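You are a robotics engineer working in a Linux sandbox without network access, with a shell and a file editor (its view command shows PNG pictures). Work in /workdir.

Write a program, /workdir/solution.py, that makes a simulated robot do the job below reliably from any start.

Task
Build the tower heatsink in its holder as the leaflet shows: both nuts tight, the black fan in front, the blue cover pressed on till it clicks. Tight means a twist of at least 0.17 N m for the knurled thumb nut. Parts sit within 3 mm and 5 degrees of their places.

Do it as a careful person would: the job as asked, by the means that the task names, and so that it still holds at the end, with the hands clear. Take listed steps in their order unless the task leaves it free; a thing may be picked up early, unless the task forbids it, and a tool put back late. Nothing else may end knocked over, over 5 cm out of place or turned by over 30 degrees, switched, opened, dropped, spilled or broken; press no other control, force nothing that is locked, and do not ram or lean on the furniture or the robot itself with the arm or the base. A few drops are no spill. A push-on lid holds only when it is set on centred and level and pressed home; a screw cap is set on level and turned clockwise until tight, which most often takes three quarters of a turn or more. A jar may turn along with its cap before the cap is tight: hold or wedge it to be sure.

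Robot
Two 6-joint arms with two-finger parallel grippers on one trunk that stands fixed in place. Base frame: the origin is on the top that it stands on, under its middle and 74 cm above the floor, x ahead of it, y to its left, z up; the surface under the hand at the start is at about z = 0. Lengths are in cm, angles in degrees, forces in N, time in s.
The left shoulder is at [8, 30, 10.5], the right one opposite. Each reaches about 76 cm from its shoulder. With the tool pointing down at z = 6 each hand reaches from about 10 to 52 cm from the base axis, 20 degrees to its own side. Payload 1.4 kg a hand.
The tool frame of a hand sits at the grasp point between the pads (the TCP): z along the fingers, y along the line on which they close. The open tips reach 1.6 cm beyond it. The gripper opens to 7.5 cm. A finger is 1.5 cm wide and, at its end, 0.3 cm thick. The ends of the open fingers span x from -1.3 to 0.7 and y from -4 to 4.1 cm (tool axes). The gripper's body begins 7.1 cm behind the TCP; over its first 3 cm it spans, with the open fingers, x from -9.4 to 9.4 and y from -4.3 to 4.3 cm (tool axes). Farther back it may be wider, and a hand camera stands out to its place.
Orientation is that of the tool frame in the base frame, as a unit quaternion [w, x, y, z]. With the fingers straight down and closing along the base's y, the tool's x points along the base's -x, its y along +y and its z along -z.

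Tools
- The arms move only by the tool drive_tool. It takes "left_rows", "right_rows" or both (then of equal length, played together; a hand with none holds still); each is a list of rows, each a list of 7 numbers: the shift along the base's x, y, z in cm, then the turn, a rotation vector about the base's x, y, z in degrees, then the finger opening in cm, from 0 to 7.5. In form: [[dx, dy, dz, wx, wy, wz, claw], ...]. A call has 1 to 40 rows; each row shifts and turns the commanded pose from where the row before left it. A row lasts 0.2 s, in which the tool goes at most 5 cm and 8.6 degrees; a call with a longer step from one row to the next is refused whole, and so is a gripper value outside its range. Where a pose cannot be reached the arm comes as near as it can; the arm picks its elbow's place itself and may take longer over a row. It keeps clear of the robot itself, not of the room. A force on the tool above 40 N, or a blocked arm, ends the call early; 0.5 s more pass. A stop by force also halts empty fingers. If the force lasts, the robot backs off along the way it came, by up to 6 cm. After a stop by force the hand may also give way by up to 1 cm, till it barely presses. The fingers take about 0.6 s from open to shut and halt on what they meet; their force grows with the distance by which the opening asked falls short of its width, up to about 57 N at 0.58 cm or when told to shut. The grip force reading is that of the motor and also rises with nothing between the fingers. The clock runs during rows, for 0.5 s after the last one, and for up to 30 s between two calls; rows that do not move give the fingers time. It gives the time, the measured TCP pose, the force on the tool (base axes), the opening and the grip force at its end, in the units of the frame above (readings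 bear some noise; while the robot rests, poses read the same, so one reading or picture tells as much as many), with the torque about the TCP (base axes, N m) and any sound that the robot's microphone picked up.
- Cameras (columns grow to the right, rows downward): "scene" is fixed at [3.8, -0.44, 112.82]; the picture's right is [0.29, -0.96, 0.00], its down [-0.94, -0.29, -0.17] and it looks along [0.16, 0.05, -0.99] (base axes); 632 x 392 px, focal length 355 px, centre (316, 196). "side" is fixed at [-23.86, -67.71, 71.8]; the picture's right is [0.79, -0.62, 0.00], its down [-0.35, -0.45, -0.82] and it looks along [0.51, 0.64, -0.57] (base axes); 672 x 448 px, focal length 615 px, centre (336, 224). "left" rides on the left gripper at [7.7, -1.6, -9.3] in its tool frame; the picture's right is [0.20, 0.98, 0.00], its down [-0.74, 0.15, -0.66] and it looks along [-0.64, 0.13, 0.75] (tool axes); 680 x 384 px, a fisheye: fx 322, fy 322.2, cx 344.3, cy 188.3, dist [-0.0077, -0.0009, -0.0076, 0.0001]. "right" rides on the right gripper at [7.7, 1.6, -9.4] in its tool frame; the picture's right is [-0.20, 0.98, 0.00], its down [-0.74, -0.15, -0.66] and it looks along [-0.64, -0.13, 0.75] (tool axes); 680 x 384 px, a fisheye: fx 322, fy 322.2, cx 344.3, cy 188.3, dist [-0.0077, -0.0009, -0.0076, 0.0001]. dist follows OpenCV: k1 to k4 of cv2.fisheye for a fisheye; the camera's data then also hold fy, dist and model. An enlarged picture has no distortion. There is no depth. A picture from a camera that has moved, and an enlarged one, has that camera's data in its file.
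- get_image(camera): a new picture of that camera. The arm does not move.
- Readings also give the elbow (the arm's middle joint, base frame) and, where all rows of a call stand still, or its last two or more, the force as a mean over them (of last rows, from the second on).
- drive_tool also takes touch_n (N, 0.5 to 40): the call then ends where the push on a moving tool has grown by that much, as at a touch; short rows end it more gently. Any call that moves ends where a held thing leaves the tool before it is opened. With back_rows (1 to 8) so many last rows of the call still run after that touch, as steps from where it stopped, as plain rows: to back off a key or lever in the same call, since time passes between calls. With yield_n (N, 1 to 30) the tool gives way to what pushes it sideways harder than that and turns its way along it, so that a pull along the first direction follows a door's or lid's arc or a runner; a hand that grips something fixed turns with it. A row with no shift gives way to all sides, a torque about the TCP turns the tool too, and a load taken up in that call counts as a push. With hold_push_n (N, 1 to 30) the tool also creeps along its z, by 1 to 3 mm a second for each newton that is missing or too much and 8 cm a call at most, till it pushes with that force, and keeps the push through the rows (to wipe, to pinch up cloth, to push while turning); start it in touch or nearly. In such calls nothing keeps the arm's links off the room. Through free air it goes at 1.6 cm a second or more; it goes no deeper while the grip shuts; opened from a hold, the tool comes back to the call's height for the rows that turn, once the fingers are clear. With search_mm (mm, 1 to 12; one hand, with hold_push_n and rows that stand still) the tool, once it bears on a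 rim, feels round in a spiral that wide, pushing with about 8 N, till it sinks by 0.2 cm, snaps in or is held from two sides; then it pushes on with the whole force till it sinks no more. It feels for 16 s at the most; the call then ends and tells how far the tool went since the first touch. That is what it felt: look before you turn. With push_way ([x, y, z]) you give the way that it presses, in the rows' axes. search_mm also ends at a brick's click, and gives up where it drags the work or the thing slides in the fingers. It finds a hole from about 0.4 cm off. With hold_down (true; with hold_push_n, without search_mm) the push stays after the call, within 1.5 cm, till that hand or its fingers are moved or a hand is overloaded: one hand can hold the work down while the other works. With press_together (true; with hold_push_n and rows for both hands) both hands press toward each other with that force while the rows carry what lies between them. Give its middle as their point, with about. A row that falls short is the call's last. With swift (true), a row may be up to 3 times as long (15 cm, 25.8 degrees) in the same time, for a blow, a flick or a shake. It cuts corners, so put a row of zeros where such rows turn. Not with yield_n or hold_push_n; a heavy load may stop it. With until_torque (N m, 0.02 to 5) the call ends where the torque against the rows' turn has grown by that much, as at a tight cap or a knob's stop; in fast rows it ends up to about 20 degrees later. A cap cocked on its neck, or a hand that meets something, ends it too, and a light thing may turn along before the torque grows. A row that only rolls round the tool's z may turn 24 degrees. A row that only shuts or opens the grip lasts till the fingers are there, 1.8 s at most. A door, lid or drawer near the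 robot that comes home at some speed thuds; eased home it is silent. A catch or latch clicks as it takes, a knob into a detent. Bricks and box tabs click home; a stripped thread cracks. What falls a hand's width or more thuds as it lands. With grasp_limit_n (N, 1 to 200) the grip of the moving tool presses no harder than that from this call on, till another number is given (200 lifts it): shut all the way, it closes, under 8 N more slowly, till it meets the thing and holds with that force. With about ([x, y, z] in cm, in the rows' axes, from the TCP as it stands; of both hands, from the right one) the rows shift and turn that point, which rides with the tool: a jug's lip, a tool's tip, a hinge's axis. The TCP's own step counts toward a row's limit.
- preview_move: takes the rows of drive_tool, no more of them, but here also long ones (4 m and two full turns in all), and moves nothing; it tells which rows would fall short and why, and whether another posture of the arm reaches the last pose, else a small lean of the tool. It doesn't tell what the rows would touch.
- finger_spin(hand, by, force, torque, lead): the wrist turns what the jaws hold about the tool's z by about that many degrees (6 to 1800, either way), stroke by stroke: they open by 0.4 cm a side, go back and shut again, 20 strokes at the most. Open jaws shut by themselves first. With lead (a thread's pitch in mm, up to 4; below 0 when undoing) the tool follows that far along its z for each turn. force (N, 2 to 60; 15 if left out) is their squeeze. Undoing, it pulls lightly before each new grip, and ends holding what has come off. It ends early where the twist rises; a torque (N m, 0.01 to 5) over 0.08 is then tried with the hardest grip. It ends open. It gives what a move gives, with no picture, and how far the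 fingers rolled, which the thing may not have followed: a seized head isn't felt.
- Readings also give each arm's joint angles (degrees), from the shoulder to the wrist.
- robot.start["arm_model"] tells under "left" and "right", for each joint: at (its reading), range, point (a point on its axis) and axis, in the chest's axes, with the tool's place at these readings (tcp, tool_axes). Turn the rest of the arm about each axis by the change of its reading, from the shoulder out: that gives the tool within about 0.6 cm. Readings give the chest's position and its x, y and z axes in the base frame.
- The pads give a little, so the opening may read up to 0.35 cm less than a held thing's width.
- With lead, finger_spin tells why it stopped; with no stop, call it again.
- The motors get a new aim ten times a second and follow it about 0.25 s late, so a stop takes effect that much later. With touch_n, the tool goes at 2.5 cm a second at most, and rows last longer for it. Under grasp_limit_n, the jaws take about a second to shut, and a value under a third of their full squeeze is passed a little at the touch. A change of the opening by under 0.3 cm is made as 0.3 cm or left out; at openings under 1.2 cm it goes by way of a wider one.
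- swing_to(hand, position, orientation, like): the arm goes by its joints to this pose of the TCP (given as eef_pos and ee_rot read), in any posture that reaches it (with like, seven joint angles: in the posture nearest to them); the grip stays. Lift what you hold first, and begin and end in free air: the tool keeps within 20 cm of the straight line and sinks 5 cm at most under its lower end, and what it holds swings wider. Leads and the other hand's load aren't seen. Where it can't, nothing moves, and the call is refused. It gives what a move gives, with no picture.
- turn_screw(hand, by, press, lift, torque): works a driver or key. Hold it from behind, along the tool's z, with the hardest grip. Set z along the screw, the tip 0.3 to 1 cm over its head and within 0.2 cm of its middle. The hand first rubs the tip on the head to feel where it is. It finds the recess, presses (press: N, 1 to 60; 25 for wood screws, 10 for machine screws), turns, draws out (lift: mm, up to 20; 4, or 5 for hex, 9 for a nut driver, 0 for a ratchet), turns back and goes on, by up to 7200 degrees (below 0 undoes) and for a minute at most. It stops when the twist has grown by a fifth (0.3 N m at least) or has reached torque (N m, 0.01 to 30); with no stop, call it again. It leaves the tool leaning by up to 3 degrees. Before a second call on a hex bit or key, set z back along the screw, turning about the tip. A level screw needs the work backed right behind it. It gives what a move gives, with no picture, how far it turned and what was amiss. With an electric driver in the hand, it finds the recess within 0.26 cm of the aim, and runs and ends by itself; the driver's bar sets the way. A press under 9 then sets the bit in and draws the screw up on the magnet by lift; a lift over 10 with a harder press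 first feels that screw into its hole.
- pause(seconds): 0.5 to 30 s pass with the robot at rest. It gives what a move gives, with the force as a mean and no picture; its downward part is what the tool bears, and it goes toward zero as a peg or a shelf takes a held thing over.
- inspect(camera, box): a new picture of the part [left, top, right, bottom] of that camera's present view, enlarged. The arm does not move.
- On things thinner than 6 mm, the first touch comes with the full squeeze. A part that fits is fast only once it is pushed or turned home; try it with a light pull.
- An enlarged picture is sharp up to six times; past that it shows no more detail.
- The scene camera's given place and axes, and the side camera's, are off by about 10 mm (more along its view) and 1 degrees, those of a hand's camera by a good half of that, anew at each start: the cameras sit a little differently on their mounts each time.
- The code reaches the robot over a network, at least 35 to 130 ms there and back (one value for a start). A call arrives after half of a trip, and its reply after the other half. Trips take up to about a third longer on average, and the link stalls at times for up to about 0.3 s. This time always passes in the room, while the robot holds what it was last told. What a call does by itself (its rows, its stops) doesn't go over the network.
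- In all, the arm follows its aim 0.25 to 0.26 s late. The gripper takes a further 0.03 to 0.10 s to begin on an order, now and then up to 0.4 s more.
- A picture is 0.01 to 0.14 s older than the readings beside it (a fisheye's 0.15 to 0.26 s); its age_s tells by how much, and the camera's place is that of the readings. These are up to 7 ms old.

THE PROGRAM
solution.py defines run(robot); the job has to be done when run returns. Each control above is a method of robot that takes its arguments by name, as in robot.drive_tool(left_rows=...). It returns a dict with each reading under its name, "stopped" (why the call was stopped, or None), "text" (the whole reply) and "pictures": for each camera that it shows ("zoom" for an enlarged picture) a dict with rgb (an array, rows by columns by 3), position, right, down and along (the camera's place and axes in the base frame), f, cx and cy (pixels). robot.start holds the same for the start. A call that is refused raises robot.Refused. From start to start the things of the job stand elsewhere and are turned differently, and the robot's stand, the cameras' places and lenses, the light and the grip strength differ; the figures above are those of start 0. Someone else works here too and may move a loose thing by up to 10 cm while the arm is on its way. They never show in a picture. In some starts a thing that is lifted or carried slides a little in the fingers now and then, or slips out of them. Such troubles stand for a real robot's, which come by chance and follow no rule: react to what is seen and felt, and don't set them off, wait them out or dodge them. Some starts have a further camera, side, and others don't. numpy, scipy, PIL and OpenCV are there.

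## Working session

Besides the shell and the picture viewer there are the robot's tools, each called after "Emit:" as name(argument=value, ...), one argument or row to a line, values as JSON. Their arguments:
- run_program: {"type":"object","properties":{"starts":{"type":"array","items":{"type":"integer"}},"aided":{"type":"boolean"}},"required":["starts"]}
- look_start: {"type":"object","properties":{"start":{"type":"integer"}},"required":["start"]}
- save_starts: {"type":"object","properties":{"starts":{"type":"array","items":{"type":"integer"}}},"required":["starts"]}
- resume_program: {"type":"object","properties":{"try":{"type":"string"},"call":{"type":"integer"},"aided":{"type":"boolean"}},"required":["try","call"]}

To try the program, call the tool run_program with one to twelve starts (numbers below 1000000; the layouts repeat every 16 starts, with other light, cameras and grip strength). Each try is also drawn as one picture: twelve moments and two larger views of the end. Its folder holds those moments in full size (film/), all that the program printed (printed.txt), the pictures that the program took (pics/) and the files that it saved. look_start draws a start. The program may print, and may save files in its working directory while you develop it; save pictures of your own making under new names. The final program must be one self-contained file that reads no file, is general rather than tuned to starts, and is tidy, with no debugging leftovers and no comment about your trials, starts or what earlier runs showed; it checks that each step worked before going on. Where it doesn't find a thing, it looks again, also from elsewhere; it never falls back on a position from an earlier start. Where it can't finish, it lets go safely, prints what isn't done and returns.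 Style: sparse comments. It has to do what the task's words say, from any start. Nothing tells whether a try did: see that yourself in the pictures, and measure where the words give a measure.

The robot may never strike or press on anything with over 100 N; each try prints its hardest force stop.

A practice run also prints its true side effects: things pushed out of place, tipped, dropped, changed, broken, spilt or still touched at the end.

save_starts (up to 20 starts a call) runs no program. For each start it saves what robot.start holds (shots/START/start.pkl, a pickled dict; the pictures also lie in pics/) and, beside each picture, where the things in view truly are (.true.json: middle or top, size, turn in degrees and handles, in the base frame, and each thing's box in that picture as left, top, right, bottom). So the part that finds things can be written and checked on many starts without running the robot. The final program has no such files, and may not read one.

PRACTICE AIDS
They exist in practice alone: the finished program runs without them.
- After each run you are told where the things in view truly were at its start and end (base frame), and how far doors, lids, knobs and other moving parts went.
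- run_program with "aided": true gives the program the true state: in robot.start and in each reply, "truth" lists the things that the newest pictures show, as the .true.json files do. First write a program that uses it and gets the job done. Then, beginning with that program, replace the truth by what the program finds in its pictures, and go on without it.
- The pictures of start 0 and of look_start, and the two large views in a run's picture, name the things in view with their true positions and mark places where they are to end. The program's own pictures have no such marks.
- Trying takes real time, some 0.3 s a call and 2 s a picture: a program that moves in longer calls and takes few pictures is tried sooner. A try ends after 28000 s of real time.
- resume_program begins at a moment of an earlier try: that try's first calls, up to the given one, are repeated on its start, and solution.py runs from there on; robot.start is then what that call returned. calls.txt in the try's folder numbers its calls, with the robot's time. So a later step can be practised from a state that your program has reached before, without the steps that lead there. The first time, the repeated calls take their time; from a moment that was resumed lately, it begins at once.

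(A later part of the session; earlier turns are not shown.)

```bash
cd /workdir; cat src/f_arm.py src/g_find.py
```

```text
# ---------------------------------------------------------------- an arm

class Trouble(Exception):
    """A step can't go on as planned."""


class Dropped(Trouble):
    """The held part has left the fingers."""


# How far an arm may be off its readings: joint zeros, sag, foot, tool, and a part that holds only nearby.
ERRORS = np.r_[2, 1.5, 1.5, 3, 3, 3, 0.7, 0.7, 0.7, 2.5, 2.5, 0.15, 0.5, 0.7, 1.5,
               0.1, 0.1, 0.1, 0.15, 0.15, 0.15, 0.06, 0.06, 0.06, 0.15, 0.15, 0.15]
NEARBY = slice(21, 27)
MOUNT = (0.45, 0.45, 0.9, 0.4, 0.4, 0.4)
JITTER = spread((0.03, 0.03, 0.03, 0.1, 0.1, 0.1))
OPEN, ROOM = 7.5, 3.0


class Arm:
    """Moves a hand in the room's frame, and learns from its camera how the readings differ from the truth."""

    def __init__(self, robot, side, obstacles):
        self.robot, self.side, self.obstacles = robot, side, obstacles
        self.chain = Chain(robot.start, side)
        self.errors, self.doubt = np.zeros(len(ERRORS)), np.diag(ERRORS ** 2)
        self.claw, self.other = OPEN, None
        self.held = self.grasp = self.grip = self.first_grip = None
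        self.take_in(robot.start)
        self.learnt_at = self.aim = self.q
        self.mount = self.told_mount = inv(self.read) @ View(robot.start["pictures"][side]).told

    def take_in(self, reply):
        w, *v = reply[self.side + "_ee_rot"]
        self.read = pose(reply[self.side + "_eef_pos"], Rotation.from_quat([*v, w]).as_rotvec(degrees=True))
        self.q = self.chain.solve(self.read[None], np.array(reply[self.side + "_joint angles"])[JOINTS])[0][0]
        self.opening = reply[self.side + "_opening"]
        self.torque = np.array(reply[self.side + "_ft_torque"])
        self.force = np.array(reply.get(self.side + "_mean force", reply[self.side + "_wrist_force"]))

    # -------- the model

    def model(self, q):
        """True tool poses for motor angles, their slopes against the errors, and the joints' places."""
        T, points, axes = self.chain.forward(q + self.errors[:6])
        n, tcp, R = len(T), T[:, None, :3, 3], T[:, :3, :3]
        joints = np.concatenate([np.radians(np.cross(axes, tcp - points)), axes], 2).swapaxes(1, 2)
        weight = (np.cross(carry(T, [(-3, 0, -9)]) - points, -Z) * axes).sum(2) / [1, 30, 30, 15, 1, 1]
        foot, tool = np.tile(np.eye(6), (n, 1, 1)), np.zeros((n, 6, 6))
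        foot[:, :3, 3:] = np.radians(np.cross(np.eye(3), tcp - points[:, :1])).swapaxes(1, 2)
        tool[:, :3, :3] = tool[:, 3:, 3:] = R
        slopes = np.concatenate([joints, (joints * weight[:, None])[:, :, 1:4], foot, tool,
                                 np.broadcast_to(np.eye(6), (n, 6, 6))], 2)
        return nudge(T, slopes[:, :, 6:] @ self.errors[6:]), slopes, points + self.errors[9:12]

    @property
    def T(self):
        return self.model(self.q)[0][0]

    @property
    def load(self):
        return self.T @ self.grip

    def solve(self, T, seed=None):
        """Motor angles for true poses, and the degrees they keep from their limits (below 0: out of reach)."""
        T = np.reshape(T, (-1, 4, 4))
        q = self.chain.guess(T) if seed is None else np.broadcast_to(seed, (len(T), 6))
        for _ in range(3):
            rest = self.model(q)[1][:, :, 6:] @ self.errors[6:]
            q, reached = self.chain.solve(nudge(T, -rest), q + self.errors[:6])
            q = q - self.errors[:6]
        return q, np.where(reached, self.chain.room(q), -99)

    # -------- the camera

    def fit_mount(self):
        """Finds where the camera truly sits, from the fingers at two openings."""
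        camera, shots = Body(None, self.mount, spread(MOUNT, self.mount)), []
        for opening in (OPEN, 2.5):
            self.jaws(opening)
            view = View(self.robot.get_image(camera=self.side)["pictures"][self.side], camera)
            shots.append(([view], Body(make_fingers(round(self.opening, 2)), np.eye(4))))
            self.told_mount = inv(self.read) @ view.told
        self.jaws(OPEN)
        share = fit_widely(*shots[0], camera, reach=0.5)
        camera.expect(camera.T, camera.rest + spread((0.05, 0.05, 0.05, 0.1, 0.1, 0.1)))
        fit(*shots[1][:1], [shots[1][1]], 0.15)
        if min(share, agreement(*shots[1])) < 0.55:
            return False
        self.mount = camera.T
        return True

    def camera(self):
        fade = np.exp(-norm(self.q - self.learnt_at) / 40)
        self.learnt_at = self.q
        self.errors[NEARBY] *= fade
        self.doubt[NEARBY] *= fade
        self.doubt[:, NEARBY] *= fade
        self.doubt[NEARBY, NEARBY] += np.diag(ERRORS[NEARBY] ** 2) * (1 - fade ** 2)
        (T,), (slopes,), _ = self.model(self.q)
        A = lever(T[:3, :3] @ self.mount[:3, 3])
        self.slopes = A @ slopes
        return Body(None, T @ self.mount, self.slopes @ self.doubt @ self.slopes.T + A @ JITTER @ A.T)

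    def learn(self, camera):
        gain = self.doubt @ self.slopes.T @ np.linalg.inv(camera.doubt)
        self.errors += gain @ gap(camera.T, camera.prior)
        self.doubt -= gain @ (camera.doubt - camera.rest) @ gain.T

    def look(self):
        view = View(self.robot.get_image(camera=self.side)["pictures"][self.side])
        self.q = self.chain.solve((view.told @ inv(self.told_mount))[None], self.q)[0][0]
        view.camera, view.screens = self.camera(), [(make_fingers(round(self.opening, 1)), inv(self.mount))]
        return [view]

    def zoom(self, views, points):
        """Adds an enlarged view of the points."""
        wide = views[0]
        u = np.clip(wide.project(points), 0, wide.size)
        half = np.clip(np.ptp(u, axis=0).max() / 2 + 12, 70, wide.size[1] / 2)
        middle = np.clip((u.min(0) + u.max(0)) / 2, half, wide.size - half)
        box = [int(v) for v in (*(middle - half), *(middle + half))]
        views.append(View(self.robot.inspect(camera=self.side, box=box)["pictures"]["zoom"], wide.camera))
        views[-1].screens = wide.screens

    # -------- keeping clear

    def balls(self, q, opening=None):
        T, _, points = self.model(q)
        balls = hand_balls(round(self.opening if opening is None else opening, 1), round(self.mount[1, 3], 1))
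        if self.held:
            balls = np.vstack([balls, carry(self.grip, self.held.shape.skin) @ np.eye(3, 4)])
        links = [points[:, k] + share * (points[:, k + 1] - points[:, k])
                 for k, shares in ((3, (1,)), (2, (1, 0.75, 0.5, 0.25)), (1, (1, 0.75, 0.5))) for share in shares]
        radii = np.r_[balls[:, 3], 4.5, 4.5, 5, 6, 6, 5, 5, 5]
        return np.concatenate([carry(T, balls[:, :3]), np.stack(links, 1)], 1), radii

    def clearance(self, q, opening=None, spare=(), other=True):
        """For each posture, the distance of the arm and its load from all else, up to 3 cm."""
        P, radii = self.balls(q, opening)
        gaps = [norm(P[:, :-8] - P[:, k, None]) - radii[:-8] - radii[k] for k in (-3, -2, -1)]
        P, radii = P[:, :-2], radii[:-2]
        for body in self.obstacles():
            if body is not self.held and body not in spare:
                distance = body.shape.distance(carry(inv(body.T), P).reshape(-1, 3), np.tile(radii + 3, len(P)))
                gaps.append(distance.reshape(len(P), -1) - radii)
        if other:
            (centres,), sizes = self.other.balls(self.other.q)
            keep = (sizes > 0) | (np.arange(len(sizes)) % 6 == 0)
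            gaps += [norm(P - centre) - radii - size - 1 for centre, size in zip(centres[keep], sizes[keep])
                     if norm(P[:, 0] - centre).min() < 25 or size > 4]
        return np.minimum(np.min([g.min(1) for g in gaps], 0), 3)

    def between(self, a, b, pace):
        """Postures from a to b, at most pace cm and twice as many degrees apart."""
        steps = np.diff(self.chain.forward(np.linspace(a, b, 9))[0], axis=0)
        length = max(norm(steps[:, :3, 3]).max(), np.degrees(norm(steps[:, :3, :3]).max()) / 2)
        return np.linspace(a, b, int(8 * length / pace) + 2)[1:]

    def route(self, goal, widening=0.25):
        """Postures on a free way to the goal; near its ends the way may be as tight as they are."""
        ends = np.array([self.q, goal])
        places, slack = self.model(ends)[0], np.minimum(self.clearance(ends), 2.5)

        def clear(q):
            away = [gap(self.model(q)[0], T) for T in places]
            need = np.min([s - 0.3 - 0.2 * s + widening * (norm(d[:, :3]) + norm(d[:, 3:]) / 6)
                           for s, d in zip(slack, away)], 0)
            return self.clearance(q) > np.minimum(need, 2.5)

        if clear(self.between(*ends, 2)).all():
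            return [goal]
        chance = np.random.default_rng(0)
        lifts = [(0, -a, -b, -c, 0, 0) for a, b, c in ((5, 3, 0), (10, 8, 0), (15, 15, 10), (25, 10, 10), (30, -15, 15))]
        shifts = [(0, 0, 2), (0, 0, 5), (0, 0, 9), (0, 0, 14), *lattice((-3, 3), (-3, 3), (0.5, 3), 3)]
        nodes = [self.solve([pose(shift) @ T for shift in shifts], q)[0] for T, q in zip(places, ends)]
        nodes += [q + lifts for q in np.linspace(*ends, 3)]
        for count in (60, 300):
            nodes.append(ends[0] + chance.choice([0, 0.5, 1], (count, 1)) * (goal - ends[0]) + lifts[1]
                         + chance.normal(size=(count, 6)) * chance.uniform(4, 28, (count, 1)))
            q = np.vstack(nodes)
            q = q[(self.chain.room(q) > ROOM) & (q[:, 2] < 150)]
            q = np.vstack([ends, q[clear(q)]]) if len(q) else ends
            cost, checked = norm((q[:, None] - q) * [1.5, 1.5, 1, 0.6, 0.5, 0.4]) + 5, set()
            for _ in range(250):
                length, before = dijkstra(cost, indices=1, return_predecessors=True)
                if np.isinf(length[0]):
                    break
                path = [0]
                while path[-1] != 1:
                    path.append(before[path[-1]])
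                for edge in zip(path, path[1:]):
                    if edge not in checked and not clear(self.between(*q[list(edge)], 2)).all():
                        cost[edge] = cost[edge[::-1]] = 0
                        break
                    checked.add(edge)
                else:
                    return q[path[1:]]
        if widening > 0.03:
            return self.route(goal, widening / 3)
        raise Trouble(f"the {self.side} arm finds no free way")

    # -------- moving

    def drive(self, steps, claws=None, **options):
        """Plays steps of the commanded pose; tells why they were stopped, if they were."""
        rows = np.c_[steps, np.broadcast_to(self.claw if claws is None else claws, len(steps))].tolist()
        for k in range(0, len(rows), 40):
            self.reply = self.robot.drive_tool(**{self.side + "_rows": rows[k:k + 40]}, **options)
            self.claw = rows[k:k + 40][-1][6]
            self.take_in(self.reply)
            if self.held and self.opening < self.grasp.width - 1:
                self.aim = self.q
                raise Dropped(f"the {self.held.name} slipped out of the fingers")
            if self.reply["stopped"]:
                return self.reply["stopped"]
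        return None

    def follow(self, q, claws=None, **options):
        T = self.chain.forward(np.vstack([self.aim, q, q[-1], q[-1]]))[0]
        claws = None if claws is None else np.r_[claws, claws[-1], claws[-1]]
        stopped = self.drive(gap(T[1:], T[:-1]).round(6), claws, **options)
        self.aim = self.q if stopped else q[-1]
        return stopped

    def swing(self, goal):
        stops = np.vstack([self.aim, *self.route(goal)])
        pace = 2.5 if self.held else 3.8
        if self.follow(np.vstack([self.between(a, b, pace) for a, b in zip(stops, stops[1:])])):
            raise Trouble(f"the {self.side} arm met something on its way")

    def go(self, T, within=0.15):
        (q,), (room,) = self.solve(T)
        if room < 0.5:
            raise Trouble(f"the {self.side} arm can't reach its goal")
        self.swing(q)
        self.settle(T, within)

    def line(self, T, pace=1.0, **options):
        now = self.model(self.aim)[0][0]
        way = gap(T, now)
        count = int(max(norm(way[:3]), norm(way[3:]) / 3) / pace) + 1
        q, room = self.solve(nudge(now, np.linspace(0, way, count + 1)[1:]), self.q)
        if room.min() < -5:
            raise Trouble(f"the {self.side} arm can't reach its goal")
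        return self.follow(q, **options)

    def settle(self, T, within=0.1, tries=5):
        """The arm comes to rest a little off its aim, by chance, so small misses are mended only in part."""
        if norm(gap(T, self.model(self.aim)[0][0])) > 0.03:
            self.line(T)
        before = np.inf
        for _ in range(tries):
            miss = gap(T, self.T) * [1, 1, 0.6, 0.12, 0.12, 0.12]
            size = max(norm(miss[:3]), norm(miss[3:]))
            if size < within or size > max(0.8 * before, 0.22):
                return
            before = size
            self.aim = self.aim + np.clip(2.5 * size, 0.4, 0.9) * (self.q - self.aim)
            self.line(T)

    def alight(self, T, within=0.1):
        """Brings the load to T from above; the joints' friction then stays as it is on the way further down."""
        for k in range(4):
            if k:
                self.aim = self.aim + 0.7 * (self.q - self.aim)
            self.line(raised(T, 0.5) @ inv(self.grip), 0.3)
            self.line(T @ inv(self.grip), 0.2)
            if norm(gap(T, self.load)[:3] * [1, 1, 0.6]) < within:
                return

    def jaws(self, opening, **options):
        self.drive(np.zeros((2, 6)), opening, **options)

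# ---------------------------------------------------------------- finding things

# Colours as (log red/green, log blue/green).
HUES = dict(grey=(-0.03, 0), yellow=(0, -0.5), brown=(0.24, -0.35), copper=(0.5, -0.45), blue=(-0.5, 0.6))


class Kind:
    """How a thing looks: its shape, its colour, points that show this colour, and the turn after which it repeats."""

    def __init__(self, shape, colour, patch, period, count=1, least=0.5):
        self.shape, self.colour, self.period, self.count, self.least = SHAPES[shape], colour, period, count, least
        self.patch = patch = patch.reshape(-1, 3)
        self.yaws = np.arange(0, period, 8) if period > 0 else np.arange(period, 1 - period, 3)
        low, high = self.shape.low - [0.5, 0.5, 0], self.shape.high + [0.5, 0.5, 0]
        ring = lattice((low[0], high[0]), (low[1], high[1]), (0, patch[:, 2].max()), 7)
        ring = ring[((ring == low) | (ring == high))[:, :2].any(1)]
        self.ring = ring[self.shape.distance(ring, 9) < 1.5]


FAN_BODY = lattice((-1.5, 0.4), (-3.5, 3.5), (0.5, 7.5), 4)
KINDS = {
    "holder": Kind("holder", "yellow", lattice((-5.5, 7), (-6.5, 6.5), PLATE, 7), -12),
    "leaflet": Kind("leaflet", "white", lattice(0, (-20, 20), (1, 18), 8) @ [X, Y, (0.5, 0, 1)], -6, least=0.35),
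    "carton": Kind("carton", "gold", lattice((-16, 16), (-8, 8), 9, 7), -3, 2, least=0.15),
    "rack": Kind("rack", "black", lattice((-5.6, 5.6), (-4.7, 4.7), RACK_PLATE, 7), -12, least=0.42),
    "cover": Kind("cover", "blue", lattice((-2, 2), (-3.2, 3.2), 1.4), 180),
    "base": Kind("base", "copper", lattice((-2.3, 2.3), (-1.4, 1.4), 1.0), 180),
    "nut": Kind("nut", "gold", lattice((-0.6, 0.6), (-0.6, 0.6), NUT_H, 4), 1, 2),
    "pack": Kind("pack", "grey", lattice((-2.2, 2.2), (-3.6, 3.6), PACK_H, 6), 180, 4),
    "bar": Kind("bar", "grey", lattice((-4.8, 4.8), (-1, 1), 0.9, 6), 180),
    "black fan": Kind("fan", "black", FAN_BODY, 360, least=0.42),
    "white fan": Kind("fan", "white", FAN_BODY, 360),
    "pipe": Kind("pipe", "copper", lattice(0, 0, (4.5, 11), 12)[:, None] + [LEG_Y * Y, -LEG_Y * Y], -3, 0),
}


def chroma(rgb):
    logs = np.log(cv2.GaussianBlur(rgb.astype(np.float32), (0, 0), 1) + 10)
    return logs[..., ::2] - logs[..., 1:2]


def table_hue(view):
    values = view.sample(chroma(view.rgb), view.project(lattice((10, 45), (-35, 35), 0, 60)))
    counts, a, b = np.histogram2d(*values.T, 30, [(-2, 1), (-2, 1)])
    i, j = np.unravel_index(counts.argmax(), counts.shape)
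    return np.median(values[norm(values - (a[i], b[j])) < 0.25], 0)


def paint(view, colour, table):
    """For each pixel, whether it has the colour."""
    if not view.paints:
        nearest = norm(chroma(view.rgb)[:, :, None] - np.float32([table, *HUES.values()])).argmin(2)
        maps = {name: nearest == k for k, name in enumerate(("table", *HUES))}
        green = view.rgb[..., 1]
        level = np.median(green[maps["table"]]) if maps["table"].mean() > 0.03 else 130
        maps["black"] = (maps["grey"] | (green < 0.22 * level)) & (green < 0.55 * level)
        maps["white"] = maps["grey"] & (green > 0.6 * level)
        maps["copper"] |= maps["brown"]
        maps["gold"] = maps["yellow"] | maps["copper"]
        view.paints = {name: (m & view.rgb.any(2)).astype(np.float32) for name, m in maps.items()}
    return view.paints[colour]


def from_above(views, low, high, grain=0.11):
    """Joins views from one camera into one that looks straight down on a part of the table."""
    eye = views[0].camera.T[:3, 3]
    x, y = np.meshgrid(*(np.arange(b - grain / 2, a, -grain) for a, b in zip(low, high)), indexing="ij")
    rgb, best = np.zeros(x.shape + (3,), np.float32), np.zeros(x.shape)
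    for view in views:
        u = view.project(np.dstack([x, y, 0 * x]))
        inside, colours = view.inside(u, 1), view.sample(view.rgb, u).astype(np.float32)
        shared = inside & (best > 0)
        if shared.sum() > 500:
            colours *= np.median((rgb[shared] + 1) / (colours[shared] + 1), 0)
        merit = inside * (np.minimum(u, view.size - u).min(-1) + 1) * view.f[0] ** 4
        rgb[merit > best] = colours[merit > best]
        best = np.maximum(best, merit)
    cy, cx = (np.array(high) - eye[:2]) / grain
    return View(dict(rgb=np.clip(rgb, 0, 255).astype(np.uint8), position=eye, right=-Y, down=-X, along=-Z,
                     f=eye[2] / grain, cx=cx, cy=cy))


def showing(view, P, others):
    """Which of these points the view shows."""
    eye, seen = view.camera.T[:3, 3], view.inside(view.project(P))
    for shape, T in [(b.shape, b.T) for b in others] + [(s, view.camera.T @ T) for s, T in view.screens]:
        seen &= ~shape.hides(carry(inv(T), eye), carry(inv(T), P))
    return seen


def likeness(view, kind, T, shifts, table, blur=1, others=()):
    """How well colour and edges match a thing at pose T, for each shift."""
    body, colours = Body(kind.shape, T), paint(view, kind.colour, table)
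    trace = Trace(view, body, others)
    patch, ring = carry(T, kind.patch), carry(T, kind.ring)
    eye = carry(inv(T), view.camera.T[:3, 3])
    ring = ring[showing(view, ring, others) & ~kind.shape.hides(eye, eye + 1.5 * (kind.ring - eye), 0.15)]
    patch = patch[showing(view, patch, others)]
    if min(len(trace.P), len(patch), len(ring)) < 6:
        return np.zeros(len(shifts)), np.zeros(len(shifts))
    inner, outer = (view.sample(colours, view.project(P + shifts[:, None])).mean(1) for P in (patch, ring))
    some = slice(None, None, len(trace.P) // 120 + 1)
    c = view.contrast(view.project(trace.world[some] + shifts[:, None]), trace.normal[some], blur)
    return inner - outer, (c ** 2 / (c ** 2 + 20 ** 2)) @ trace.weight[some] / trace.weight[some].sum()


def disc(radius, step):
    span = np.arange(-(radius // step), radius // step + 1) * step
    return np.array([(a, b, 0) for a in span for b in span if a * a + b * b <= radius ** 2])


def hunt(view, kind, T, radius, table, yaws=None, others=()):
    """Bodies that stand within radius of T and match the picture, with their scores; the best first."""
    pixels = view.pixels(T[:3, 3])
    step = max(2.5 / pixels, radius / 11)
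    shifts, blur = disc(radius, step), int(np.clip(0.5 * step * pixels, 1, 6))
    yaws = kind.yaws if yaws is None else np.array(yaws)
    scores = np.array([sum(likeness(view, kind, T @ flat(0, 0, 0, yaw), shifts, table, blur, others)) for yaw in yaws])
    found, best = [], scores.max()
    while len(found) < 4 and scores.max() > max(0.5, best - 0.25):
        k, i = np.unravel_index(scores.argmax(), scores.shape)
        scores[np.ix_(abs(wrap(yaws - yaws[k], max(kind.period, 180))) < 20, norm(shifts - shifts[i]) < 1 + step)] = 0
        found.append(Body(kind.shape, pose(shifts[i]) @ T @ flat(0, 0, 0, yaws[k]), ON_TABLE))
    doubt, view.camera.doubt = view.camera.doubt, None
    for body in found:
        fit([view], [body], 1.5 * step + 0.15, others)
        colour = likeness(view, kind, body.T, np.zeros((1, 3)), table, 1, others)[0][0]
        body.score = np.sqrt(max(colour, 0) * agreement([view], body, others))
    view.camera.doubt = doubt
    return sorted(found, key=lambda b: -b.score)


def search(view, kind, low, high, table, known=(), count=1):
    """The best matches of a kind between two corners of the table, apart from the things already known."""
    middle, size = kind.patch.mean(0), np.sort(np.ptp(kind.patch, axis=0))[1:]
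    x, y = np.meshgrid(*(np.arange(a, b, 0.3) for a, b in zip(low, high)), indexing="ij")
    P = np.dstack([x, y, 0 * x + middle[2]])
    colours = view.sample(paint(view, kind.colour, table), view.project(P))
    eye = view.camera.T[:3, 3]
    for body in known:
        rays = eye + 1.3 * (P[colours > 0] - eye)
        colours[colours > 0] *= ~body.shape.hides(carry(inv(body.T), eye), carry(inv(body.T), rays), 0.3)
    core, rim = (cv2.GaussianBlur(colours, (0, 0), k * np.sqrt(size.prod())) for k in (0.85, 2.5))
    heat, found = core - rim, []
    for _ in range(count + 9):
        at = np.unravel_index(heat.argmax(), heat.shape)
        if heat[at] < 0.1 or sum(b.score > kind.least + 0.15 for b in found) >= count:
            break
        heat[np.hypot(x - x[at], y - y[at]) < 0.35 * size.max() + 1.2] = 0
        T = flat(x[at] - middle[0] * (kind.period < 0), y[at])
        found += hunt(view, kind, T, 0.35 * size.max() + 1.2, table, others=known)[:1]
        found.sort(key=lambda b: -b.score)
        found = [b for k, b in enumerate(found) if not any(overlap(b, c) for c in [*found[:k], *known])]
    return [b for b in found[:count] if b.score > kind.least]


def overlap(a, b):
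    return any((p.shape.distance(carry(inv(p.T) @ q.T, 0.8 * q.shape.skin + [0, 0, 0.05]), 1) < 0).any()
               for p, q in ((a, b), (b, a)))
```

```bash
cd /workdir; cat src/h_bench.py
```

```text
# ---------------------------------------------------------------- the bench and what stands on it

PARKED = np.array([-90, -10, 100, 76, 90, 0.0])
BENCH = (3, -70), (74, 58)
FIXTURES = ("holder", "leaflet", "carton", "rack")
SEEN_FROM_AFAR = spread((0.6, 0.6, 0, 0, 0, 2))


def make_robot_stand():
    s = Shape(2.0)
    s.rod((0, 0, 0), (0, 0, 3.3), 5.3)
    s.rod((0, 0, 3), (0, 0, 8), 3.8)
    s.rod((0, 0, 5), (-16, 0, 58), 2.6)
    for side in SIDES:
        s.box((2.3, 9.5), (side * 20, side * 40), (0, 1.2))
        s.rod((6, side * 30, 0), (6, side * 30, 14), 5.5)
    return s.done()


class Bench:
    """Knows where things are, and finds them again."""

    def __init__(self, robot):
        self.robot = robot
        self.top = Body(make_block((-60, 90), (-90, 90), (-9, -0.5)), np.eye(4))
        self.things, self.built, self.walls = [], [], [self.top]
        self.stand = Body(make_robot_stand(), np.eye(4))
        self.arms = self.left, self.right = [Arm(robot, side, self.obstacles) for side in ("left", "right")]
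        self.left.other, self.right.other = self.right, self.left
        self.scene_fix, self.table = np.eye(4), None

    def obstacles(self):
        return [*self.things, *self.built, *self.walls, self.stand]

    def named(self, name):
        return [b for b in self.things if b.name == name]

    def add(self, name, body, doubt=SEEN_FROM_AFAR):
        body.name = name
        body.expect(body.T, doubt)
        self.things.append(body)
        return body

    def park(self, arm):
        if norm(arm.q - PARKED) > 10:
            arm.swing(PARKED)

    def overview(self, low=BENCH[0], high=BENCH[1]):
        wide = View(self.robot.get_image(camera="scene")["pictures"]["scene"])
        views = [wide]
        spans = [np.linspace(a, b, 2 * int((b - a) / 45 + 1) + 1)[1::2] for a, b in zip(low, high)]
        for x, y in itertools.product(*spans):
            middle = carry(inv(self.scene_fix), (x, y, 0))
            half = np.minimum(wide.pixels(middle) * 26 * wide.size / wide.size[1], wide.size / 2)
            u = np.clip(wide.project(middle), half, wide.size - half)
            box = [int(v) for v in (*(u - half), *(u + half))]
            views.append(View(self.robot.inspect(camera="scene", box=box)["pictures"]["zoom"]))
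        view = from_above(views, np.subtract(low, 6), np.add(high, 6))
        view.camera.expect(self.scene_fix @ view.told)
        return view

    def survey(self):
        for arm in self.arms:
            arm.line(tool_at(arm.T[:3, 3] + [-1, 0, 8], yaw_of(arm.T @ tool_at((0, 0, 0))), 22), 2)
            folded = np.r_[arm.q[0], PARKED[1:]]
            if arm.follow(np.vstack([arm.between(arm.aim, folded, 3.8), arm.between(folded, PARKED, 3.8)])):
                raise Trouble(f"the {arm.side} arm can't get out of the view")
        view = self.overview()
        self.table = table_hue(view)
        for name, kind in KINDS.items():
            for body in search(view, kind, *BENCH, self.table, self.things, kind.count) if kind.count else ():
                self.add(name, body, ON_TABLE)
        if not (self.named("holder") and self.named("rack")):
            raise Trouble("the holder or the rack isn't in sight")
        view.camera.expect(view.told, spread((0.3, 0.3, 2, 0.7, 0.7, 0.1)))
        fit([view], self.things, 0.5)
        self.scene_fix = view.camera.T @ inv(view.told)
        for body in self.things:
            body.expect(body.T, SEEN_FROM_AFAR)
        (self.holder,) = self.named("holder")
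        self.holder.expect(self.holder.T)
        self.things.remove(self.holder)
        self.built.append(self.holder)
        back = flat(self.holder.T[0, 3], 0)
        self.walls += [Body(make_block(x, (-90, 90), z), back) for x, z in (((34.5, 60), (0, 90)), ((19, 60), (39, 90)))]
        for rack in self.named("rack"):
            for x in (-RACK_PITCH, 0, RACK_PITCH):
                self.add("pipe", Body(SHAPES["pipe"], rack.T @ pose((x, 0, RACK_PLATE))))

    def viewpoints(self, arm, target, distance, yaws, pitches, lowest=15):
        """Tool poses from which the arm's camera looks at a point, with their postures and how free these are."""
        bearing = np.degrees(np.arctan2(*(target - arm.chain.points[0])[1::-1]))
        T = np.array([tool_at(target, bearing + yaw, pitch) for yaw in yaws for pitch in pitches])
        T = T @ pose(-arm.mount[:3, 3] - distance * arm.mount[:3, 2])
        T[:, 2, 3] = np.maximum(T[:, 2, 3], lowest)
        q, room = arm.solve(T)
        free = np.minimum(arm.clearance(q), room / 2)
        return T[free > 2.5], q[free > 2.5]

    def calibrate(self, arm):
        """Teaches an arm its errors from views of the holder that differ as much as they can."""
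        mounted, good, target = arm.fit_mount(), 0, carry(self.holder.T, (0, 0, 1))
        q = np.vstack([self.viewpoints(arm, target, far, range(-60, 61, 15), range(-15, 40, 10))[1] for far in (22, 30)])
        apart = np.full(len(q), np.inf)
        for k in range(min(len(q), 10)):
            goal = q[apart.argmax() if k else norm(q - q.mean(0)).argmin()]
            apart = np.minimum(apart, norm(q - goal))
            arm.swing(goal)
            mounted = mounted or arm.fit_mount()
            good += mounted and self.fix(arm, arm.look()) > 0.3
            if good == 5:
                return
        if good < 3:
            raise Trouble(f"the {arm.side} camera doesn't make out the holder")

    def fix(self, arm, views):
        """Places a hand's camera by the holder and what is built in it; returns the agreement."""
        camera = views[0].camera
        A = lever(self.holder.T[:3, 3] - camera.T[:3, 3])[:3]
        blur = np.sqrt(np.trace(A @ camera.doubt @ A.T))
        if blur > 0.45:
            found = hunt(views[0], KINDS["holder"], self.holder.T, 2 * blur + 1, self.table)
            if not found:
                snap('nofix', views, self.built)
                return 0.0
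            camera.T = self.holder.T @ inv(found[0].T) @ camera.T
            fit(views, self.built, 1.0, self.things)
        fit(views, self.built, 0.3, self.things)
        share = agreement(views, self.holder, self.built + self.things)
        note('fix', arm.side, blur, share, gap(camera.T, camera.prior))
        snap('fix', views, self.built)
        if share > 0.3:
            arm.learn(camera)
            self.stand.T = pose([*self.right.errors[9:11], 0])
        return share

    def around(self, body, reach=22):
        return [b for b in self.things + self.built if b is not body and norm(b.T[:3, 3] - body.T[:3, 3]) < reach]

    def study(self, arm, body):
        """Measures a loose thing from where the hand stands; tells whether it is there."""
        views, kind, others = arm.look(), KINDS[body.name], self.around(body)
        for radius, yaws in ((1.6, (-8, 0, 8)[kind.period == 1:]), (11, None))[:1 + bool(kind.count)]:
            found = hunt(views[0], kind, body.T, radius, self.table, yaws, others)
            found = [b for b in found if b.score > 0.5 and not any(overlap(b, c) for c in others if kind.count)]
            note('study', body.name, radius, *[x for b in found for x in (b.score, gap(b.T, body.T))])
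            if found:
                break
        else:
            snap('lost', views, [body], others)
            return False
        T = found[0].T
        if kind.period == 1:
            T[:3, :3] = body.T[:3, :3]
        if norm(gap(T, body.T) * [1, 1, 1, 0, 0, 0.2]) > 2:
            body.expect(T, ON_TABLE)
        body.T = T
        fit(views, [body], 0.3, others)
        arm.learn(views[0].camera)
        body.expect(arm.T @ arm.mount @ inv(views[0].camera.T) @ body.T, body.doubt)
        snap('study', views, [body], others)
        body.expect(flat(*body.T[:2, 3], body.prior[2, 3], yaw_of(body.T)), SEEN_FROM_AFAR)
        return True
```

```bash
cd /workdir; cat src/i_hands.py
```

```text
# ---------------------------------------------------------------- taking and setting down

FIRM, SLID = (0.12, 0.07, 0.12, 0.6, 0.8, 0.7), (0.3, 0.12, 0.3, 2, 5, 2)
# How far a part may move in its place.
PLAY = {"base": (0.04, 0.04, 0.01, 0.1, 0.1, 0.6), "pipe": (0.03, 0.03, 0.02, 0.5, 0.8, 0.4),
        "bar": (0.06, 0.06, 0.02, 0.3, 0.2, 0.8), "nut": (0.06, 0.06, 0.05, 1, 1, 1),
        "pack": (0.08, 0.08, 0.04, 0.3, 0.3, 0.7), "black fan": (0.1, 0.1, 0.05, 0.5, 0.5, 1),
        "white fan": (0.1, 0.1, 0.05, 0.5, 0.5, 1), "cover": (0.1, 0.1, 0.1, 1, 1, 1)}


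class Grasp:
    """Where the finger tips go in a part's frame, how wide the part is there, and how the fingers come to it."""

    def __init__(self, tips, yaw, pitch, width, opening, come, merit=0.0):
        T = tool_at((0, 0, 0), yaw, pitch)
        corners = carry(T, [(FINGER[0, k], 0, TIP) for k in (1, 2)])
        self.T = pose(tips - np.r_[corners[:, :2].mean(0), corners[:, 2].min()]) @ T
        self.before = pose(come) @ self.T
        self.width, self.opening, self.merit = width, opening, merit


def leaning(tips, yaw, pitches, width, opening, come):
    """Grasps that differ in pitch, the better ones first."""
    return [Grasp(tips, yaw, pitch, width, opening, come, -0.04 * k) for k, pitch in enumerate(pitches)]


ANY_PITCH = (20, 10, 30, 0, 40, -10, -20)
CARRYING = {
    "base": leaning((0, 0, 0.2), 0, ANY_PITCH, 3.58, 5.4, 2.5 * Z),
    "bar": leaning((0, 0, 0.2), 0, ANY_PITCH, 2.8, 4.6, 2.6 * Z),
    "nut": leaning((0, 0, 0.2), 0, ANY_PITCH, 2 * NUT_R, 3.8, 2.2 * Z),
    "pack": leaning((0, 0, 0.3), 90, ANY_PITCH, 5.2, 7, 2.7 * Z),
    "cover": leaning((0, 0, 0.2), 90, ANY_PITCH, 4.8, 6.6, 2.3 * Z),
}
CARRYING["black fan"] = CARRYING["white fan"] = [
    g for yaw in (90, -90) for g in leaning((-0.6, 0, 5.6), yaw, ANY_PITCH, 2.51, 4.4, 3.5 * Z)]


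def turns_of(body):
    period = KINDS[body.name].period
    return [flat(0, 0, 0, yaw) for yaw in np.arange(0, 360, 20 if period == 1 else period if period > 0 else 360)]


class Hands(Bench):
    def freedom(self, arm, body, places, grasps):
        """For each place of a body and each grasp: above 0 where the arm can come to it and lift it."""
        T, before = (np.reshape([[place @ getattr(g, key) for g in grasps] for place in places], (-1, 4, 4))
                     for key in ("T", "before"))
        q, room = arm.solve(T)
        free = np.minimum(room - ROOM, 12) / 12
        for poses in (T, before, raised(T, 5)):
            ok = free > 0
            if ok.any():
                q[ok], room = arm.solve(poses[ok], q[ok])
                clear = arm.clearance(q[ok], max(g.opening for g in grasps), [body, self.top], other=False)
                free[ok] = np.min([free[ok], (room - ROOM) / 12, clear - 0.25], 0)
        free = free.reshape(len(places), -1)
        return np.where(free > 0, np.maximum(free + [g.merit for g in grasps], 0.01), 0)

    def options(self, arm, body, grasps):
        """Ways to take a body where it stands, as (freedom, arm, grasp, pose of the body); the best first."""
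        places = [body.T @ turn for turn in turns_of(body)]
        free = self.freedom(arm, body, places, grasps)
        return sorted(((free[i, k], arm, grasps[k], places[i]) for i, k in np.argwhere(free)), key=lambda o: -o[0])

    def spots(self, body):
        """Free places on the table, the handier ones first."""
        P = lattice((14, 44), (-36, 24), 0.3, 21)
        size = norm(body.shape.frame[:, :2]).max()
        room = np.min([b.shape.distance(carry(inv(b.T), P), 12) for b in self.obstacles()
                       if b not in (body, self.top)], 0) - size
        order = np.argsort(norm(P - (24, -2, 0)) - 4 * np.minimum(room, 4))
        return P[order][room[order] > 1.2] * [1, 1, 0]

    def relay(self, body, arm, grasps):
        """Moves a body to where the arm can take it with one of the grasps."""
        ways = [o for a in self.arms for o in self.options(a, body, CARRYING[body.name])[:3]]
        spots = self.spots(body)
        for _, carrier, grasp, place in sorted(ways, key=lambda o: -o[0]):
            best = 0, None
            for some in np.array_split(spots[:96], 12):
                places = np.array([flat(*p, yaw) for p in some for yaw in range(0, 360, 30)])
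                free = self.freedom(carrier, body, places, [grasp])[:, 0]
                places, free = places[free > 0], free[free > 0]
                if len(places):
                    turns = turns_of(body)[::3 if body.name == "nut" else 1]
                    then = np.max([self.freedom(arm, body, places @ turn, grasps).max(1) for turn in turns], 0)
                    merit = np.minimum(then, free + 0.2)
                    best = max(best, (merit.max(), places[merit.argmax()]), key=lambda b: b[0])
                if best[0] > 0.6:
                    break
            if best[0] > 0:
                note('relay', body.name, carrier.side, best[0], best[1][:2, 3], yaw_of(best[1]))
                if self.pick(carrier, body, grasp, place):
                    self.set_down(carrier, best[1])
                return
        raise Trouble(f"no hand can take the {body.name}")

    def set_down(self, arm, T):
        arm.go(raised(T, 2.5) @ inv(arm.grip), 0.3)
        self.lower(arm, T, beyond=1.0, within=0.8)
        body = self.let_go(arm)
        self.add(body.name, body).expect(flat(*body.T[:2, 3], 0, yaw_of(body.T)), SEEN_FROM_AFAR)
        self.study(arm, body)

    def fetch(self, body, arm, grasps):
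        for _ in range(6):
            ways = self.options(arm, body, grasps)
            if not ways:
                self.relay(body, arm, grasps)
            elif self.pick(arm, body, *ways[0][2:]):
                return
        raise Trouble(f"the {body.name} can't be taken")

    def back_off(self, arm, T):
        """A pose behind T from which the camera has a wider view of what the hand would hold at T."""
        back = -(T @ arm.mount)[:3, 2]
        poses = np.array([pose(a * back + b * Z) @ T for a, b in ((7, 3), (5, 4), (3, 5), (2, 3), (0, 3), (0, 0))])
        q, room = arm.solve(poses)
        return poses[np.minimum(np.minimum(arm.clearance(q), room - ROOM), 2).argmax()]

    def pick(self, arm, body, grasp, place):
        """Tells whether the body hangs in the fingers."""
        body.expect(place, body.doubt)
        self.park(arm.other)
        arm.jaws(grasp.opening)
        for step in range(4):
            place = body.T
            arm.go(place @ grasp.before if step else self.back_off(arm, place @ grasp.before), 0.2 if step else 1)
            if not self.study(arm, body) or self.freedom(arm, body, [body.T], [grasp]).max() == 0:
                return False
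            if step and norm(gap(body.T, place)[:3]) < 0.5:
                break
        T = body.T @ grasp.T
        arm.settle(body.T @ grasp.before, 0.15)
        arm.line(T, 0.5, touch_n=12)
        arm.settle(T, 0.2, 2)
        note('grasp miss', gap(T, arm.T))
        arm.jaws(0)
        note('width', arm.opening, grasp.width)
        if not -0.6 < arm.opening - grasp.width < 0.25:
            arm.jaws(grasp.opening)
            arm.line(body.T @ grasp.before)
            return False
        arm.held, arm.grasp, arm.grip = body, grasp, inv(arm.T) @ body.T
        arm.grip[1, 3] = inv(grasp.T)[1, 3]
        arm.first_grip = arm.grip
        self.things.remove(body)
        arm.line(raised(T, 5), 0.8)
        self.check_grip(arm, arm.look())
        return True

    def check_grip(self, arm, views):
        """Measures how the held body sits in the fingers."""
        body, camera, others = arm.held, views[0].camera, self.around(arm.held)
        tool = camera.T @ inv(arm.mount)
        doubt, camera.doubt = camera.doubt, None
        body.expect(tool @ arm.first_grip, spread(FIRM, tool) * (4 if body.name == "pipe" else 1))
        fit(views, [body], 0.2, others)
        firm, arm.grip = agreement(views, body, others), inv(tool) @ body.T
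        body.expect(raised(tool @ arm.first_grip, -0.3), spread(SLID, tool) + spread((0, 0, 0.7, 0, 0, 0)))
        slid = fit_widely(views, body, body, others)
        note('grip', body.name, firm, gap(arm.grip, arm.first_grip), slid, gap(inv(tool) @ body.T, arm.first_grip))
        if slid > max(firm + 0.08, 0.3):
            note('SLID')
            arm.grip = arm.first_grip = inv(tool) @ body.T
        camera.doubt, body.T = doubt, tool @ arm.grip
        snap('grip', views, [body], others)
        for view in views:
            view.screens = [*view.screens[:1], (body.shape, inv(camera.T) @ body.T)]

    def sight(self, arm, focus):
        views = arm.look()
        arm.zoom(views, focus)
        self.check_grip(arm, views)
        return self.fix(arm, views)

    def bring_watcher(self, arm, target):
        found = [self.viewpoints(arm.other, target, far, range(-45, 46, 15), range(0, 61, 10)) for far in (21, 25)]
        T, q = (np.concatenate(part) for part in zip(*found))
        if not len(q):
            raise Trouble(f"the {arm.other.side} camera finds no place to watch from")
        aim = (T @ arm.other.mount)[:, :3, 2]
        note('watchers', len(q), aim[norm(aim - unit([1, -0.9, -0.35])).argmin()])
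        arm.other.jaws(OPEN)
        arm.other.swing(q[norm(aim - unit([1, -0.9, -0.35])).argmin()])

    def watch(self, arm, focus):
        """Measures with the other hand's camera where the held body is."""
        views, body = arm.other.look(), arm.held
        arm.other.zoom(views, focus)
        camera = views[0].camera
        for view in views:
            view.screens = [*view.screens, (make_fingers(round(arm.opening, 1)), inv(camera.T) @ arm.T)]
        body.expect(arm.load, spread((0.25, 0.25, 0.25, 1, 1, 1)))
        self.things.append(body)
        self.fix(arm.other, views)
        self.things.remove(body)
        doubt, camera.doubt = camera.doubt, None
        fit_widely(views[1:], body, body, self.built)
        camera.doubt = doubt
        fit(views, [*self.built, body], 0.1, self.things)
        share = agreement(views, body, self.built)
        note('watch', share, gap(body.T, body.prior), np.sqrt(np.diag(body.rest)))
        snap('watch', views, [*self.built, body])
        arm.grip = inv(arm.T) @ body.T
        return share

    def align(self, arm, goal, height, focus, within=0.1):
        """Brings the held body over its goal, by sight; goal gives a pose by the newest measures."""
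        for _ in range(3):
            arm.settle(raised(goal(), height) @ inv(arm.grip), within, 3)
            share = self.watch(arm, focus) if "fan" in arm.held.name else self.sight(arm, focus)
            miss = gap(raised(goal(), height), arm.load)
            note('align', share, miss, truly(self, arm.held))
            if max(norm(miss[:2]), norm(miss[3:]) / 8) < within + 0.15:
                break

    def feed(self, arm, goal, mouth, focus):
        """Feels the held body past the rim that it meets at the height mouth over its goal."""
        for _ in range(4):
            self.align(arm, goal, mouth + 0.5, focus)
            T, shift = goal(), np.array([0, 0, mouth - 0.5])
            arm.settle(raised(T, mouth + 0.25) @ inv(arm.grip), 0.07, 4)
            for k in range(9):
                arm.line(pose(shift) @ T @ inv(arm.grip), 0.15)
                miss = gap(arm.load, T)
                note('feed', shift, miss - [0, 0, mouth, 0, 0, 0], arm.force)
                if miss[2] < mouth - 0.22:
                    return
                probe = 0.07 * np.sqrt(k) * np.array([np.cos(2.4 * k), np.sin(2.4 * k)])
                shift[:2] = np.clip(shift[:2] + probe - miss[:2], -0.6, 0.6)
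            arm.line(raised(T, mouth + 0.5) @ inv(arm.grip), 0.3)
        raise Trouble(f"the {arm.held.name} doesn't go in")

    def lower(self, arm, T, force=8, beyond=0.4, within=0.3):
        """Lowers the held body till it bears on its place."""
        for k in range(5):
            stopped = arm.line(raised(T, -beyond) @ inv(arm.grip), 0.3, touch_n=force + 2 * k)
            miss = gap(arm.load, T)
            note('lower', bool(stopped), miss, arm.force)
            if miss[2] < within:
                return
            arm.line(raised(T, miss[2] + 0.3) @ inv(arm.grip), 0.3)
            self.check_grip(arm, arm.look())
            arm.settle(raised(T, gap(arm.load, T)[2]) @ inv(arm.grip), 0.07, 2)
        raise Trouble(f"the {arm.held.name} sticks on its way down")

    def let_go(self, arm):
        body, grasp = arm.held, arm.grasp
        body.expect(arm.load)
        arm.jaws(grasp.opening)
        arm.held = None
        arm.line(body.T @ grasp.before @ inv(grasp.T) @ inv(body.T) @ arm.T, 0.8)
        return body

    def seated(self, arm, body, T):
        """Looks how far a part that was let go in the holder is from its place."""
        views = arm.look()
        arm.zoom(views, body.corners())
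        self.built.append(body)
        body.expect(T, spread((0.2, 0.2, 0.3, 2, 2, 2)))
        fit(views, self.built, 0.3, self.things)
        share, miss = agreement(views, body, self.built), gap(body.T, T)
        note('seated', body.name, share, miss, truly(self, body))
        snap('seated', views, self.built)
        body.expect(T, spread(PLAY[body.name]))
```

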